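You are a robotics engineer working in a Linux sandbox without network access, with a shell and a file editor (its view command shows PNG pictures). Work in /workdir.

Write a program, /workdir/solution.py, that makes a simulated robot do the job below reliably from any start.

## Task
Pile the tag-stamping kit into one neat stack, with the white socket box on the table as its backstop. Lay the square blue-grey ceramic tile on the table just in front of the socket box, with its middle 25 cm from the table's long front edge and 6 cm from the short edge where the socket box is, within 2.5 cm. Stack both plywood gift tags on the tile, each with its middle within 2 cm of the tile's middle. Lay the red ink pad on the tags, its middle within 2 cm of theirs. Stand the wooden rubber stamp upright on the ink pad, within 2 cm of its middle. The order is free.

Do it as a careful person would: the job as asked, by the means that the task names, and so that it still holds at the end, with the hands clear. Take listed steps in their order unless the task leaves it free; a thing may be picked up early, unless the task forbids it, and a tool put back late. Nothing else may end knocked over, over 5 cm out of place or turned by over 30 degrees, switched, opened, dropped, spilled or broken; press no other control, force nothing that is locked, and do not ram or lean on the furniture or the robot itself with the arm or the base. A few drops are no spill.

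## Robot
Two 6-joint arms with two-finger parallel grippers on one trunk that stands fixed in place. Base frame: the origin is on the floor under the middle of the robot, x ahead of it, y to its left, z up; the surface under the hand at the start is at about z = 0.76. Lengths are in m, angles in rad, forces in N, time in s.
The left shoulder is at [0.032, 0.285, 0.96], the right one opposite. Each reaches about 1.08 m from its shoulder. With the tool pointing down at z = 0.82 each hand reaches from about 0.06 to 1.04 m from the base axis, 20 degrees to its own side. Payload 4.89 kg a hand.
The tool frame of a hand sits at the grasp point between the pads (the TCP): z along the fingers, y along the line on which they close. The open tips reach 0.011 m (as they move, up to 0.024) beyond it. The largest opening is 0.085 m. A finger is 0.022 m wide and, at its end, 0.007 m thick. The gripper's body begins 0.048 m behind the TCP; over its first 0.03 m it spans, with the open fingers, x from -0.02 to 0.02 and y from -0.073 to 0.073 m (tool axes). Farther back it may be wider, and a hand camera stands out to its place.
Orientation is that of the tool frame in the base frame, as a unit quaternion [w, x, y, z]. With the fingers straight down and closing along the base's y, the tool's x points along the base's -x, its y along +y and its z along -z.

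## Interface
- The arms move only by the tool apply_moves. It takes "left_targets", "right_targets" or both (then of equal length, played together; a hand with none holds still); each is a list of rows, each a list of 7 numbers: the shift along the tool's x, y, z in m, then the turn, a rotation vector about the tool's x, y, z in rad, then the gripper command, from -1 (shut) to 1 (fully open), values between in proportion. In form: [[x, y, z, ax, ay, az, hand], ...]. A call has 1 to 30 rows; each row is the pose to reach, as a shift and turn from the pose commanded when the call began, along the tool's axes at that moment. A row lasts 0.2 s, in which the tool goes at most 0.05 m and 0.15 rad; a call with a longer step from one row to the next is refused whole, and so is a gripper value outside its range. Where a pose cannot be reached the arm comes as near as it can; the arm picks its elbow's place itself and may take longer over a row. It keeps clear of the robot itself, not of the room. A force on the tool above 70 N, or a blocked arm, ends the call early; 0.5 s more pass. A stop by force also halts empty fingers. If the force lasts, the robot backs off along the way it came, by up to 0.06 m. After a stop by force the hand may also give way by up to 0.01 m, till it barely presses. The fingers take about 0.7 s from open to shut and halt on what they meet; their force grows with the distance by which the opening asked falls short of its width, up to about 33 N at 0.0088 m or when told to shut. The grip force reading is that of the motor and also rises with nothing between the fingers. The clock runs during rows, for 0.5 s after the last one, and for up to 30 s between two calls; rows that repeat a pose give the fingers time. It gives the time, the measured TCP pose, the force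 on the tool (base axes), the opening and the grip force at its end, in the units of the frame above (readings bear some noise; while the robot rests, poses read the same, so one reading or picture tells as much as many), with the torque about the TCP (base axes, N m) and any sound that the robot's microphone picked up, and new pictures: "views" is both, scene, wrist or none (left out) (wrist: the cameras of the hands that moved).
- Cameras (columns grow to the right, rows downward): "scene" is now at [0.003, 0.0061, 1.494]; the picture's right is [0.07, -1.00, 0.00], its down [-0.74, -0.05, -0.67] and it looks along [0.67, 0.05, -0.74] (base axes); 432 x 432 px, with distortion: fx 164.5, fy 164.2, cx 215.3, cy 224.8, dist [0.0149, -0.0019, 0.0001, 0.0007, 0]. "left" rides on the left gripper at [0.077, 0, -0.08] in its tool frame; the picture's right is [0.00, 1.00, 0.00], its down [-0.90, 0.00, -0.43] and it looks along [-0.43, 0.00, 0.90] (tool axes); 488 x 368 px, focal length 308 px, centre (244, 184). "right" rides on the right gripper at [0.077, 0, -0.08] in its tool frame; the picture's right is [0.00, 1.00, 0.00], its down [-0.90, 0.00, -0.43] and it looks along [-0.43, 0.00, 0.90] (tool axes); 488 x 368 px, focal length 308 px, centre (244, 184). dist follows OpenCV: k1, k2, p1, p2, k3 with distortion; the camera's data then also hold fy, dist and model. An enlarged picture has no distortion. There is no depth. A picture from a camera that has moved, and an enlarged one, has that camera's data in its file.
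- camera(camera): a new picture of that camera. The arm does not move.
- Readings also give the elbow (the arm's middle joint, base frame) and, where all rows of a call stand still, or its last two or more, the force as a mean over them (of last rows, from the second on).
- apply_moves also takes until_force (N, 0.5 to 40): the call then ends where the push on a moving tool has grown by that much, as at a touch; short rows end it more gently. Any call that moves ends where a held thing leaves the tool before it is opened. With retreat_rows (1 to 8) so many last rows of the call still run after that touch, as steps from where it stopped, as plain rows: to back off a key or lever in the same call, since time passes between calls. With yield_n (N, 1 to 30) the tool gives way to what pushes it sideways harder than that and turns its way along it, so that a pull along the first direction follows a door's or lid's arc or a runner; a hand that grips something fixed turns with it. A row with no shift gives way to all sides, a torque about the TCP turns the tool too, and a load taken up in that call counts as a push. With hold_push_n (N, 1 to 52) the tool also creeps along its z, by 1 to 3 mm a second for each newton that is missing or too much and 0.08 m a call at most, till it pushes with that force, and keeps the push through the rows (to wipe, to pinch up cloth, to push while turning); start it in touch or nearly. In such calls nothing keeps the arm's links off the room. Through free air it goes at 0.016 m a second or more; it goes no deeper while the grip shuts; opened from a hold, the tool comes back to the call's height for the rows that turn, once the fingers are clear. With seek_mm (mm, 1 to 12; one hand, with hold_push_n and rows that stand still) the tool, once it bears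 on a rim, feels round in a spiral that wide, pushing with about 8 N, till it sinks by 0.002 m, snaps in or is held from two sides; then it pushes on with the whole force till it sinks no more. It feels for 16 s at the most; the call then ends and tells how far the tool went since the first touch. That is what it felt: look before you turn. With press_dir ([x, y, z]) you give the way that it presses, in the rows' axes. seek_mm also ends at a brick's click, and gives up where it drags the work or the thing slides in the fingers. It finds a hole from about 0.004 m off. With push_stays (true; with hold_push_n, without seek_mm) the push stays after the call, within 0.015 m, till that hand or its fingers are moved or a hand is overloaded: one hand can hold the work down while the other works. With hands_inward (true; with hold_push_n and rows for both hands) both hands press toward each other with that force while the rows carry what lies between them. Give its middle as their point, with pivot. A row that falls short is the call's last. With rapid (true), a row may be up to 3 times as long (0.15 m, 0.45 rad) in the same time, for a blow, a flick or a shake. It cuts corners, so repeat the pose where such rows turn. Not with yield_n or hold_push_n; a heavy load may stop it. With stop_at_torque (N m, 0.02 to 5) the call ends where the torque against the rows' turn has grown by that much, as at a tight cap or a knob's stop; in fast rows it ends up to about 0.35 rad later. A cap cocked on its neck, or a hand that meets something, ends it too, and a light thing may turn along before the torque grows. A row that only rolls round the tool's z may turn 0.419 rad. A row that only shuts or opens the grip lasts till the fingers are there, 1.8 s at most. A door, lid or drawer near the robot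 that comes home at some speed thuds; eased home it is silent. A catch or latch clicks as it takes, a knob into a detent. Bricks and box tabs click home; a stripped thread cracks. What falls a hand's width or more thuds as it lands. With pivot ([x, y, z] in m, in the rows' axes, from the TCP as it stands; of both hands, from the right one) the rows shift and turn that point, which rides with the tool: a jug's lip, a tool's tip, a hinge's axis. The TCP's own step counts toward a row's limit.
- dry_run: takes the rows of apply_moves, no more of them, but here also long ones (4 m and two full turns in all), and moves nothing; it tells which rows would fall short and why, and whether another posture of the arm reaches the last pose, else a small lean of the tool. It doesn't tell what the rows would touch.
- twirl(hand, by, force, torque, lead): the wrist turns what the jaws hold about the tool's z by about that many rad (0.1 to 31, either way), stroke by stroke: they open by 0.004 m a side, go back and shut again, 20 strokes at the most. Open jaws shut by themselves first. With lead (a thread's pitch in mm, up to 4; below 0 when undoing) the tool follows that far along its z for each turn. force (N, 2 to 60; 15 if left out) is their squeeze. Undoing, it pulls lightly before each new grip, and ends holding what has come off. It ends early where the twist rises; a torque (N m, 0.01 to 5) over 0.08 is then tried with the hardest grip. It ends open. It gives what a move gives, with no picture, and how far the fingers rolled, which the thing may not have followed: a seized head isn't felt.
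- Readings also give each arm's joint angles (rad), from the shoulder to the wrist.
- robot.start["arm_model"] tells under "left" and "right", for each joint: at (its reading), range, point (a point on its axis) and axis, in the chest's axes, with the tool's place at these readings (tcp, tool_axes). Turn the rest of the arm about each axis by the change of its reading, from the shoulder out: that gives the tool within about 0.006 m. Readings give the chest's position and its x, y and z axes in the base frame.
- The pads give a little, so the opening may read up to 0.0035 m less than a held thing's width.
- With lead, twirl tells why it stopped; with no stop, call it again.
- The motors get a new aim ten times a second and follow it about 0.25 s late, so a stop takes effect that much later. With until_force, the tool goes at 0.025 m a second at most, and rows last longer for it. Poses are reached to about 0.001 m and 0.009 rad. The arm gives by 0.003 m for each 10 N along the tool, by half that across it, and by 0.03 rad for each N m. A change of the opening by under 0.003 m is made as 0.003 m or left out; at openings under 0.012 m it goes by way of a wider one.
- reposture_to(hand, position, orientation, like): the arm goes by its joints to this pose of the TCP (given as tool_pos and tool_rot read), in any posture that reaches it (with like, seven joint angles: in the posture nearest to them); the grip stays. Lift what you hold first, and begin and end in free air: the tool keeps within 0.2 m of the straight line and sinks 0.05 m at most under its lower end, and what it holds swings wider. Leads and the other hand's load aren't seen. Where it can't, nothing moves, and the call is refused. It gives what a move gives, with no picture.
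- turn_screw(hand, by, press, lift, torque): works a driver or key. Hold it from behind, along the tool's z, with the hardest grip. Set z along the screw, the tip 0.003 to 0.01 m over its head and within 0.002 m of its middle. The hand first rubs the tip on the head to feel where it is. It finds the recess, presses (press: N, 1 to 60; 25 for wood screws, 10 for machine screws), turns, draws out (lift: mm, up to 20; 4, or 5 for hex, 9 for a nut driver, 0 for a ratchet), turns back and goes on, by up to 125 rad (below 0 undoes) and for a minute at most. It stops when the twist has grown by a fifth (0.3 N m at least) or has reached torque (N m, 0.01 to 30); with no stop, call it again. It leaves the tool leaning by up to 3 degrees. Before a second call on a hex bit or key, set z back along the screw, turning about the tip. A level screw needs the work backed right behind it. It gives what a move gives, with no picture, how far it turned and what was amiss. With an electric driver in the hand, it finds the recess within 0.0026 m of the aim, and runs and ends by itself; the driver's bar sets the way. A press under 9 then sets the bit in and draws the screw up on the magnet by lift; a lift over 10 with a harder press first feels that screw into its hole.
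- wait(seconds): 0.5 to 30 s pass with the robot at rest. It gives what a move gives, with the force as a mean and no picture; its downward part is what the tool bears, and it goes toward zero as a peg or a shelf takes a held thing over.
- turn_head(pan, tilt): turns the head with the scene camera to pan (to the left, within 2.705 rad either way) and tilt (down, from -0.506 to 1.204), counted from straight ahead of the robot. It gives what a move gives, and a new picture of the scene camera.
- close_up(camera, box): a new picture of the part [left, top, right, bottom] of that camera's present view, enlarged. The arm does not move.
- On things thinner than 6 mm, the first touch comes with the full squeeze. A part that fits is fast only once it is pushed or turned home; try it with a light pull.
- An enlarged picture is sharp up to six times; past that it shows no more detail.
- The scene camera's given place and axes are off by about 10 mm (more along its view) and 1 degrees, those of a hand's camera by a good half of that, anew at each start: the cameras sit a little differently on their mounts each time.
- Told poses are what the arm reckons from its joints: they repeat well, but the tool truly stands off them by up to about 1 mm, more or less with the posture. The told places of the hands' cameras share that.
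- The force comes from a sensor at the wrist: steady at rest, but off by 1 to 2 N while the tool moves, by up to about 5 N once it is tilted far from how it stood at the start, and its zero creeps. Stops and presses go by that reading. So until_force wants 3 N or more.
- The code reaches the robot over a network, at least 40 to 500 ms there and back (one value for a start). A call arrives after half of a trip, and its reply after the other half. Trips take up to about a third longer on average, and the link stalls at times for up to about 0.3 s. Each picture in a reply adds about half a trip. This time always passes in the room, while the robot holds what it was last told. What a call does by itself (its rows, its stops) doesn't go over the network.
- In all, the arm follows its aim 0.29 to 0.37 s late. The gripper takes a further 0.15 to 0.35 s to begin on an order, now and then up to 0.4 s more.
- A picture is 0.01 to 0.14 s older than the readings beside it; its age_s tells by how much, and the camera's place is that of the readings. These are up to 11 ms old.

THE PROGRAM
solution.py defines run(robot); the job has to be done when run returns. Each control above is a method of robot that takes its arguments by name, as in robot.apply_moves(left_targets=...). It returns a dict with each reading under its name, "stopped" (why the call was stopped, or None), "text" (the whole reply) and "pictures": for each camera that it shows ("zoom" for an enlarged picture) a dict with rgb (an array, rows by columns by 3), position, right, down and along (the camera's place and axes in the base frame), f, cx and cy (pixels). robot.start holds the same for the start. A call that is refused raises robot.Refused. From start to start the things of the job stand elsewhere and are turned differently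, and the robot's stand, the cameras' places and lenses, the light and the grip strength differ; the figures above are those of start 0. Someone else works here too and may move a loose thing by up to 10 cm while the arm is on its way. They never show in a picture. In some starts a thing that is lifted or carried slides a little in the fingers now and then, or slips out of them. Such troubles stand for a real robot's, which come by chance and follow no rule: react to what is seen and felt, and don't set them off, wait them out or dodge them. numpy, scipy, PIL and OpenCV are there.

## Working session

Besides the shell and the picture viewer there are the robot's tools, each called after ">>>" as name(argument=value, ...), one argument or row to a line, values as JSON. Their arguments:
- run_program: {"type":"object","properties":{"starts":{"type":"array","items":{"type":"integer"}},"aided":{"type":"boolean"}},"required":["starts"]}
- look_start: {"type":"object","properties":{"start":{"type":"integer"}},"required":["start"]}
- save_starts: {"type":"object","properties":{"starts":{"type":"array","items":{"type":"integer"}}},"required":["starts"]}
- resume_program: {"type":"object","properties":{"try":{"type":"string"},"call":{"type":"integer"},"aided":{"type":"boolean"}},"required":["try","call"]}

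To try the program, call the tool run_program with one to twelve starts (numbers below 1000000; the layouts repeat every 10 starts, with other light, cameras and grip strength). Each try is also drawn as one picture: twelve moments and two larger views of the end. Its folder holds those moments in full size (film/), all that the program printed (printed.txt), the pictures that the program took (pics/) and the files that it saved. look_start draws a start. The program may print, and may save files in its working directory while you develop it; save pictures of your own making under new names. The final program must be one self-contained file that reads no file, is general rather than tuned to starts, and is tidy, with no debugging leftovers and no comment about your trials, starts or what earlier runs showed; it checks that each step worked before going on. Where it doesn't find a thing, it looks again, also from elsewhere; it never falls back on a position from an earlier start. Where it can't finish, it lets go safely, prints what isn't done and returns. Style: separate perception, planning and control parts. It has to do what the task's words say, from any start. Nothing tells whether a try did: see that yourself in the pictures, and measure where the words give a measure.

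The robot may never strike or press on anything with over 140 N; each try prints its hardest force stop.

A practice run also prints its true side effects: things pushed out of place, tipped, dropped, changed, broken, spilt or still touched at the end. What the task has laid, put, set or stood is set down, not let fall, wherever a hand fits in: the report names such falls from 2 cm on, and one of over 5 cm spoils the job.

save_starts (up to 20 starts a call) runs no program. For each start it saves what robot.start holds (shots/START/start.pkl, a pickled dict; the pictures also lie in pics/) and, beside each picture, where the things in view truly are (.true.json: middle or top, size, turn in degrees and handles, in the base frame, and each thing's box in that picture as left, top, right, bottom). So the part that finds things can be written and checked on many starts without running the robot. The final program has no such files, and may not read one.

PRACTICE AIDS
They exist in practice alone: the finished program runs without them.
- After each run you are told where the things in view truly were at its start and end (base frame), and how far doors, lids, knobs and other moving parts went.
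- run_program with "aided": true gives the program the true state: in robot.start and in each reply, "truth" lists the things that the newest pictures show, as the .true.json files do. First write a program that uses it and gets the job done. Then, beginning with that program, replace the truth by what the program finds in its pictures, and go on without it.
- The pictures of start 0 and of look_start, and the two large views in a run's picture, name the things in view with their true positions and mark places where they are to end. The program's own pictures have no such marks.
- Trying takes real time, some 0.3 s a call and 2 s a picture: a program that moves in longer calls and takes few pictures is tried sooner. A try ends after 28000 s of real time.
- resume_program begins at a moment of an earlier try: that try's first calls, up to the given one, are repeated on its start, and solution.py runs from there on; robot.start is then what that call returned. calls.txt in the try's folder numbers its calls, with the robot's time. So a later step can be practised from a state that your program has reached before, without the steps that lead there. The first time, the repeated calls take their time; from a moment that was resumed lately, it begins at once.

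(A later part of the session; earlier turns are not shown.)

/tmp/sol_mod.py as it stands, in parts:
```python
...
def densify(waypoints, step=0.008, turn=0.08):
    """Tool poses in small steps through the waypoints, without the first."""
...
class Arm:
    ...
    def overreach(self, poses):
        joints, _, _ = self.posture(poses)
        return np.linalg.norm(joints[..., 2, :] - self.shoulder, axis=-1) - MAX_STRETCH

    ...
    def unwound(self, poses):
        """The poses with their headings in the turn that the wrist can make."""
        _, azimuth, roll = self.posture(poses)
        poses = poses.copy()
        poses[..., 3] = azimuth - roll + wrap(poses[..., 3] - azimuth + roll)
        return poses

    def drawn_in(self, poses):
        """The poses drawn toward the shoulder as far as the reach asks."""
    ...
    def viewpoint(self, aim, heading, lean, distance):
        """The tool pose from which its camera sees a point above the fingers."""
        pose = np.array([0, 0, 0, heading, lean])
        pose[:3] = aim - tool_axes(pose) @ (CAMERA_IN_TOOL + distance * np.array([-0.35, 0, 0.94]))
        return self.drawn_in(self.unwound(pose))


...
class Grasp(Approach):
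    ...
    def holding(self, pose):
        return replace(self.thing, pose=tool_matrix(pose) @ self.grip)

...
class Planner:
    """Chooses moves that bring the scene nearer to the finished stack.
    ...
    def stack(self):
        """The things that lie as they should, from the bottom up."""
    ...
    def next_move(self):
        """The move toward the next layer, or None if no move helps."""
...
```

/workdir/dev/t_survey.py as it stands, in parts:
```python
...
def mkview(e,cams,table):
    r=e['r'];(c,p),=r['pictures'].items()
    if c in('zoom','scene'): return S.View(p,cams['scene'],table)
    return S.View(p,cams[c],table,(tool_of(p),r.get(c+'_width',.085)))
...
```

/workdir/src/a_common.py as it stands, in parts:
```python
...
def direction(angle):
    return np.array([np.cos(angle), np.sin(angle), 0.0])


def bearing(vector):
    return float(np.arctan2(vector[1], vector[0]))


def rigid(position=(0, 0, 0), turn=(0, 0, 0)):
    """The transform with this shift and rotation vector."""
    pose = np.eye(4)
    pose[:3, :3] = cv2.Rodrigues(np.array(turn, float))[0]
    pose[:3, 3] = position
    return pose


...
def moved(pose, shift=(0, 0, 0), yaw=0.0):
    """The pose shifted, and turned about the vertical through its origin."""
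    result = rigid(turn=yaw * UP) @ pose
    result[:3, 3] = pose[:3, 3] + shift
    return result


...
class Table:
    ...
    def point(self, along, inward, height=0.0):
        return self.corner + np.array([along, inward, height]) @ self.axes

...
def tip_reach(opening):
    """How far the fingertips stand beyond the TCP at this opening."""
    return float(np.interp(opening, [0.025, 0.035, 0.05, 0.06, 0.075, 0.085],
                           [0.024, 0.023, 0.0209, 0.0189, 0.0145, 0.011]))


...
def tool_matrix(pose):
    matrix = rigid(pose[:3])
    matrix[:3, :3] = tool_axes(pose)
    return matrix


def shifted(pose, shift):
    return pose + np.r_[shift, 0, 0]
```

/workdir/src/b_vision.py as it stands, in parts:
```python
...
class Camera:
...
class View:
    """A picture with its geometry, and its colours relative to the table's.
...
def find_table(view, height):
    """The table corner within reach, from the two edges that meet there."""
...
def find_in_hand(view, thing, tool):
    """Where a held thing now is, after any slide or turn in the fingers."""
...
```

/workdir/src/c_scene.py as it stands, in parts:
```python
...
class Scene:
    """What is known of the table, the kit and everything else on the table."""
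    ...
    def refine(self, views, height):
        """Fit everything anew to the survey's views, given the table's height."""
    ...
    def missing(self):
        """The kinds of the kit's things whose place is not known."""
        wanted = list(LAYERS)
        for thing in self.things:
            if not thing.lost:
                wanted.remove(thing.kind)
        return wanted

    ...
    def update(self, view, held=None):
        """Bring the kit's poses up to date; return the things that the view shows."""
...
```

```bash
cd /workdir && cat > src/f_control.py <<'E'
# ======================================================================
# Control: moving a hand, by position and by touch
# ======================================================================

ROWS_PER_CALL = 24
SQUEEZE = 0.012  # by how much less than a thing's width the jaws are asked to open
TOUCH_FORCE = 3.5
DRAG_FORCE = 8.0


class Setback(Exception):
    """A step did not go as planned; the job looks again and plans anew."""


class Hand:
    def __init__(self, robot, arm):
        self.robot = robot
        self.arm = arm
        self.opening = MAX_OPENING  # as asked
        self.loaded = False
        self._read(robot.start)

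    def _read(self, reply):
        w, x, y, z = reply[f"{self.arm.side}_tool_rot"]
        self.tool = rigid(reply[f"{self.arm.side}_tool_pos"],
                          Rotation.from_quat([x, y, z, w]).as_rotvec())
        heading = bearing(self.tool[:, 1]) - np.pi / 2
        lean = np.arctan2(-self.tool[2, 0], -self.tool[2, 2])
        self.pose = self.arm.unwound(np.r_[self.tool[:3, 3], heading, lean])
        self.width = reply[f"{self.arm.side}_width"]

    @property
    def holds(self):
        return self.width > self.opening + SQUEEZE / 2

    def _row(self, pose):
        change = np.linalg.inv(self.tool) @ tool_matrix(pose)
        turn = Rotation.from_matrix(change[:3, :3]).as_rotvec()
        return np.r_[change[:3, 3], turn, 2 * self.opening / MAX_OPENING - 1].tolist()

    def _play(self, rows, **options):
        """Make one call; return why it stopped early, if it did."""
        reply = self.robot.apply_moves(**{f"{self.arm.side}_targets": rows}, **options)
        self._read(reply)
        if self.loaded and not self.holds:
            raise Setback("the load slipped out of the fingers")
        return reply["stopped"]

    def _follow(self, waypoints, step, **options):
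        path = self.arm.drawn_in(densify([self.pose, *waypoints], step, turn=0.1))
        for first in range(0, len(path), ROWS_PER_CALL):
            stop = self._play([self._row(p) for p in path[first:first + ROWS_PER_CALL]], **options)
            if stop:
                return stop
        return None

    def move(self, *waypoints, step=0.02):
        """Go through free air."""
        stop = self._follow(waypoints, step)
        if stop or np.linalg.norm((self.pose - self.arm.drawn_in(waypoints[-1]))[:3]) > 0.01:
            raise Setback(stop or "the arm fell short of its pose")

    def travel(self, pose, height):
        """Rise to at least this height, cross over and come down to the pose."""
        if np.all(np.abs(pose - self.pose) < [0.025] * 3 + [0.3] * 2):
            self.move(pose)
            return
        level = max(height, self.pose[2], pose[2])
        self.move(*[shifted(p, (level - p[2]) * UP) for p in (self.pose, pose)], pose, step=0.04)

    def feel(self, pose, step=0.001, force=TOUCH_FORCE):
        """Go toward a pose until something is touched; return whether it was."""
        stop = self._follow([pose], step, until_force=force)
        if stop and "as was asked" not in stop:
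            raise Setback(stop)
        return bool(stop)

    def touch_down(self, depth):
        if not self.feel(shifted(self.pose, -depth * UP)):
            raise Setback("nothing was felt under the hand")

    def set_opening(self, opening):
        self.opening = min(opening, MAX_OPENING)
        self._play([[0.0] * 6 + self._row(self.pose)[6:]] * 4)

    def grip(self, width):
        self.set_opening(width - SQUEEZE)
        if not -0.004 < self.width - width < 0.012:
            raise Setback(f"the jaws stopped at {self.width:.3f} m instead of {width:.3f} m")
        self.loaded = True

    def release(self, opening):
        self.loaded = False
        self.set_opening(opening)

    def drag(self, shift):
        """Press down on what is under the fingertips and draw it along."""
        pressing = {"hold_push_n": DRAG_FORCE, "press_dir": (-self.tool[2, :3]).tolist()}
        stop = self._follow([self.pose] * 3 + [shifted(self.pose, shift)], 0.005, **pressing)
        if stop:
            raise Setback(stop)


def meet(hand, approach, floor_gap):
    """Come down on an approach until the tips touch, floor_gap under its pose.

    With no floor_gap the hand stops at the pose. Returns how much higher
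    than planned the floor was.
    """
    pose, thing = approach.pose, approach.thing
    above = max(thing.top - pose[2] + tip_reach(approach.opening), 0) + 0.008
    hand.move(shifted(pose, max(above, 0.015) * UP))
    near = shifted(pose, (0.0 if floor_gap is None else 0.005 - floor_gap) * UP)
    if hand.feel(near, step=0.004, force=6):
        raise Setback(f"a finger met something beside the {thing.kind.name}")
    if floor_gap is None:
        return 0.0
    hand.touch_down(0.012)
    excess = hand.pose[2] - pose[2] + floor_gap
    if excess > 0.002:
        raise Setback(f"a finger came down on something beside the {thing.kind.name}")
    return excess


def pick_up(hand, grasp):
    """Grip a thing; return the grasp as it was really made."""
    growth = (tip_reach(grasp.width) - tip_reach(grasp.opening)) * np.cos(grasp.pose[4])
    excess = meet(hand, grasp, None if grasp.rise is None else grasp.rise + growth)
    hand.move(shifted(grasp.pose, excess * UP))
    hand.grip(grasp.width)
    return replace(grasp, pose=shifted(hand.pose, -excess * UP))


def set_down(hand, spot, lane, sag):
    """Lower the load, which may hang by sag lower than planned, onto a spot."""
    entry = spot if lane is None else shifted(spot, -lane)
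    hand.move(shifted(entry, (0.007 + sag) * UP), step=0.01)
    hand.touch_down(0.05)
    if lane is not None:
        skimming = np.r_[spot[:2], hand.pose[2] + SKIM, spot[3:]]
        hand.move(shifted(skimming, -lane))
        hand.feel(skimming, step=0.004, force=5)
        hand.touch_down(0.02)


E
cat > src/g_job.py <<'E'
# ======================================================================
# The job: look, plan and act in turn
# ======================================================================

MAX_STEPS = 70
HEAD_AIMS = ((0.0, 0.72), (0.3, 0.72), (-0.3, 0.72), (0.0, 0.95), (0.0, 0.55))
HEAD_BOX = [140, 140, 290, 290]
# arm, aim (along, inward), heading (degrees from along toward inward), lean, distance
VIEWPOINTS = ((ARMS[1], (0.42, 0.17), 90, 15, 0.48),
              (ARMS[1], (0.40, 0.18), 20, 15, 0.45),
              (ARMS[1], (0.32, 0.14), 165, -25, 0.36),
              (ARMS[0], (0.15, 0.15), 45, 20, 0.55),
              (ARMS[0], (0.15, 0.20), 0, 10, 0.42),
              (ARMS[0], (0.12, 0.18), 90, 15, 0.42),
              (ARMS[0], (0.12, 0.17), 165, -10, 0.33))


class Impasse(Exception):
    """The job cannot go on."""


class Job:
    def __init__(self, robot):
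        self.robot = robot
        self.hands = {arm: Hand(robot, arm) for arm in ARMS}
        self.cameras = {name: Camera(np.eye(4)) for name in ("scene", "left", "right")}
        self.scene = self.planner = None
        self.travel_height = NOMINAL_TABLE_HEIGHT + TRAVEL_HEIGHT
        self.sighted = None  # the approach whose thing has just been seen from close by
        self.grasp = None  # the grasp by which a hand holds a thing
        self.finished = False

    def perform(self):
        for _ in range(MAX_STEPS):
            try:
                self.step() if self.planner else self.survey()
            except (Setback, self.robot.Refused) as setback:
                print(f"Setback: {setback}")
                self.let_go()
            if self.finished:
                return
        raise Impasse("too many steps came to nothing")

    def step(self):
        if self.scene.missing():
            self.search()
        if len(self.planner.stack()) == len(LAYERS):
            self.inspect()
            return
        move = self.planner.next_move() or self.rethink()
        approach, sighted, self.sighted = move.approach, self.sighted, None
        hand = self.send(approach.arm, approach.hover, approach.opening)
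        if not (sighted and sighted.thing is approach.thing and sighted.arm is approach.arm):
            self.scene.update(self.head_view())
            self.confirm(hand, approach.thing)
            self.sighted = None if approach.thing.lost else approach
        elif isinstance(move, Carry):
            self.carry(hand, move)
        else:
            self.slide(hand, move)

    # ---- looking

    def head_view(self):
        picture = self.robot.close_up(camera="scene", box=HEAD_BOX)["pictures"]["zoom"]
        return View(picture, self.cameras["scene"], self.scene and self.scene.table)

    def hand_view(self, hand):
        side = hand.arm.side
        picture = self.robot.camera(camera=side)["pictures"][side]
        return View(picture, self.cameras[side], self.scene.table, (hand.tool, hand.width))

    def views_around(self):
        """Views of the work area from each of the viewpoints in turn."""
        table = self.scene.table
        for arm, aim, turn, lean, distance in VIEWPOINTS:
            heading = bearing(direction(np.radians(turn)) @ table.axes)
            pose = arm.viewpoint(table.point(*aim), heading, np.radians(lean), distance)
            yield self.hand_view(self.send(arm, pose, MAX_OPENING))

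    def survey(self):
        """Find the table, the kit and the clutter."""
        self.park()
        for pan, tilt in HEAD_AIMS:
            self.robot.turn_head(pan=pan, tilt=tilt)
            table = find_table(self.head_view(), NOMINAL_TABLE_HEIGHT)
            if table:
                break
        else:
            raise Impasse("the table's corner was not found")
        self.scene = Scene(table)
        views = [self.head_view(), *self.views_around()]
        self.scene.survey(views, overview=views[0])
        self.scene.refine(views, self.feel_table())
        self.travel_height = self.scene.table.height + TRAVEL_HEIGHT
        self.planner = Planner(self.scene)

    def feel_table(self):
        """The table's height, from a touch at a bare spot."""
        hand = self.send(ARMS[0], bare_spot(self.scene, ARMS[0]), MAX_OPENING)
        hand.touch_down(0.05)
        return hand.pose[2] - tip_reach(hand.width)

    def confirm(self, hand, thing):
        """Look through the hand's camera; a thing that doesn't show counts as lost."""
        thing.lost = thing not in self.scene.update(self.hand_view(hand))

    def search(self):
        """Look for what is missing: near its last place, then from all around."""
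        for view in itertools.chain(self.views_of_lost(), self.views_around()):
            self.scene.update(view)
            if not self.scene.missing():
                return

    def views_of_lost(self):
        for thing in [t for t in self.scene.things if t.lost]:
            for turn in (0, np.pi / 2):
                heading = bearing(direction(turn) @ self.scene.table.axes)
                poses = {arm: arm.viewpoint(thing.middle, heading, 0.15, 0.3) for arm in ARMS}
                arm = min(ARMS, key=lambda a: a.overreach(poses[a]) + 0.1 * (a is not self.planner.arm))
                if thing.lost:
                    yield self.hand_view(self.send(arm, poses[arm], MAX_OPENING))
        self.park()
        yield self.head_view()

    def rethink(self):
        """With no move left, look at everything again and plan once more."""
        for view in self.views_around():
            self.scene.update(view)
        move = self.planner.next_move()
        if move is None:
            raise Impasse("the next layer cannot be found or reached")
        return move

    def inspect(self):
        """With the hands clear, see that the stack still stands."""
        self.park()
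        self.scene.update(self.head_view())
        self.finished = len(self.planner.stack()) == len(LAYERS)

    # ---- acting

    def send(self, arm, pose, opening):
        """Bring one hand to a pose, with the other out of its way."""
        self.park(keeping=arm)
        hand = self.hands[arm]
        hand.travel(pose, self.travel_height, opening)
        if self.planner:
            self.planner.arm = arm
        return hand

    def park(self, keeping=None):
        for arm, hand in self.hands.items():
            if arm is not keeping and np.linalg.norm(hand.pose - arm.parking) > 0.05:
                hand.travel(arm.parking, self.travel_height, MAX_OPENING)

    def carry(self, hand, move):
        thing = move.approach.thing
        self.planner.note_attempt(move.approach)
        self.grasp = pick_up(hand, move.approach)
        hand.move(*move.route)
        planned = self.grasp.holding(hand.pose)
        held = find_in_hand(self.hand_view(hand), planned, hand.tool) or planned
        self.grasp = replace(self.grasp, thing=held, pose=hand.pose)
        set_down(hand, self.grasp.correcting(move), move.lane, max(planned.bottom - held.bottom, 0))
        self.planner.note_success()
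        self.unload(hand, thing)
        self.rise(hand)
        self.confirm(hand, thing)

    def slide(self, hand, move):
        thing = move.approach.thing
        self.planner.note_attempt(move.approach)
        meet(hand, move.approach, floor_gap=0.0)
        hand.drag(move.shift)
        thing.pose = moved(thing.pose, move.shift)
        self.rise(hand)
        self.confirm(hand, thing)

    def unload(self, hand, thing):
        """Open the fingers, and note where that leaves the thing."""
        grasp, self.grasp = self.grasp, None
        self.scene.put(thing, grasp.holding(hand.pose).pose)
        hand.release(grasp.opening)

    def rise(self, hand):
        hand.move(shifted(hand.pose, max(self.travel_height - hand.pose[2], 0) * UP))

    def let_go(self):
        """Set down whatever is held, right where it is, and lift the hands clear."""
        pass


def run(robot):
    pass
E
```

```text
(no output)
```

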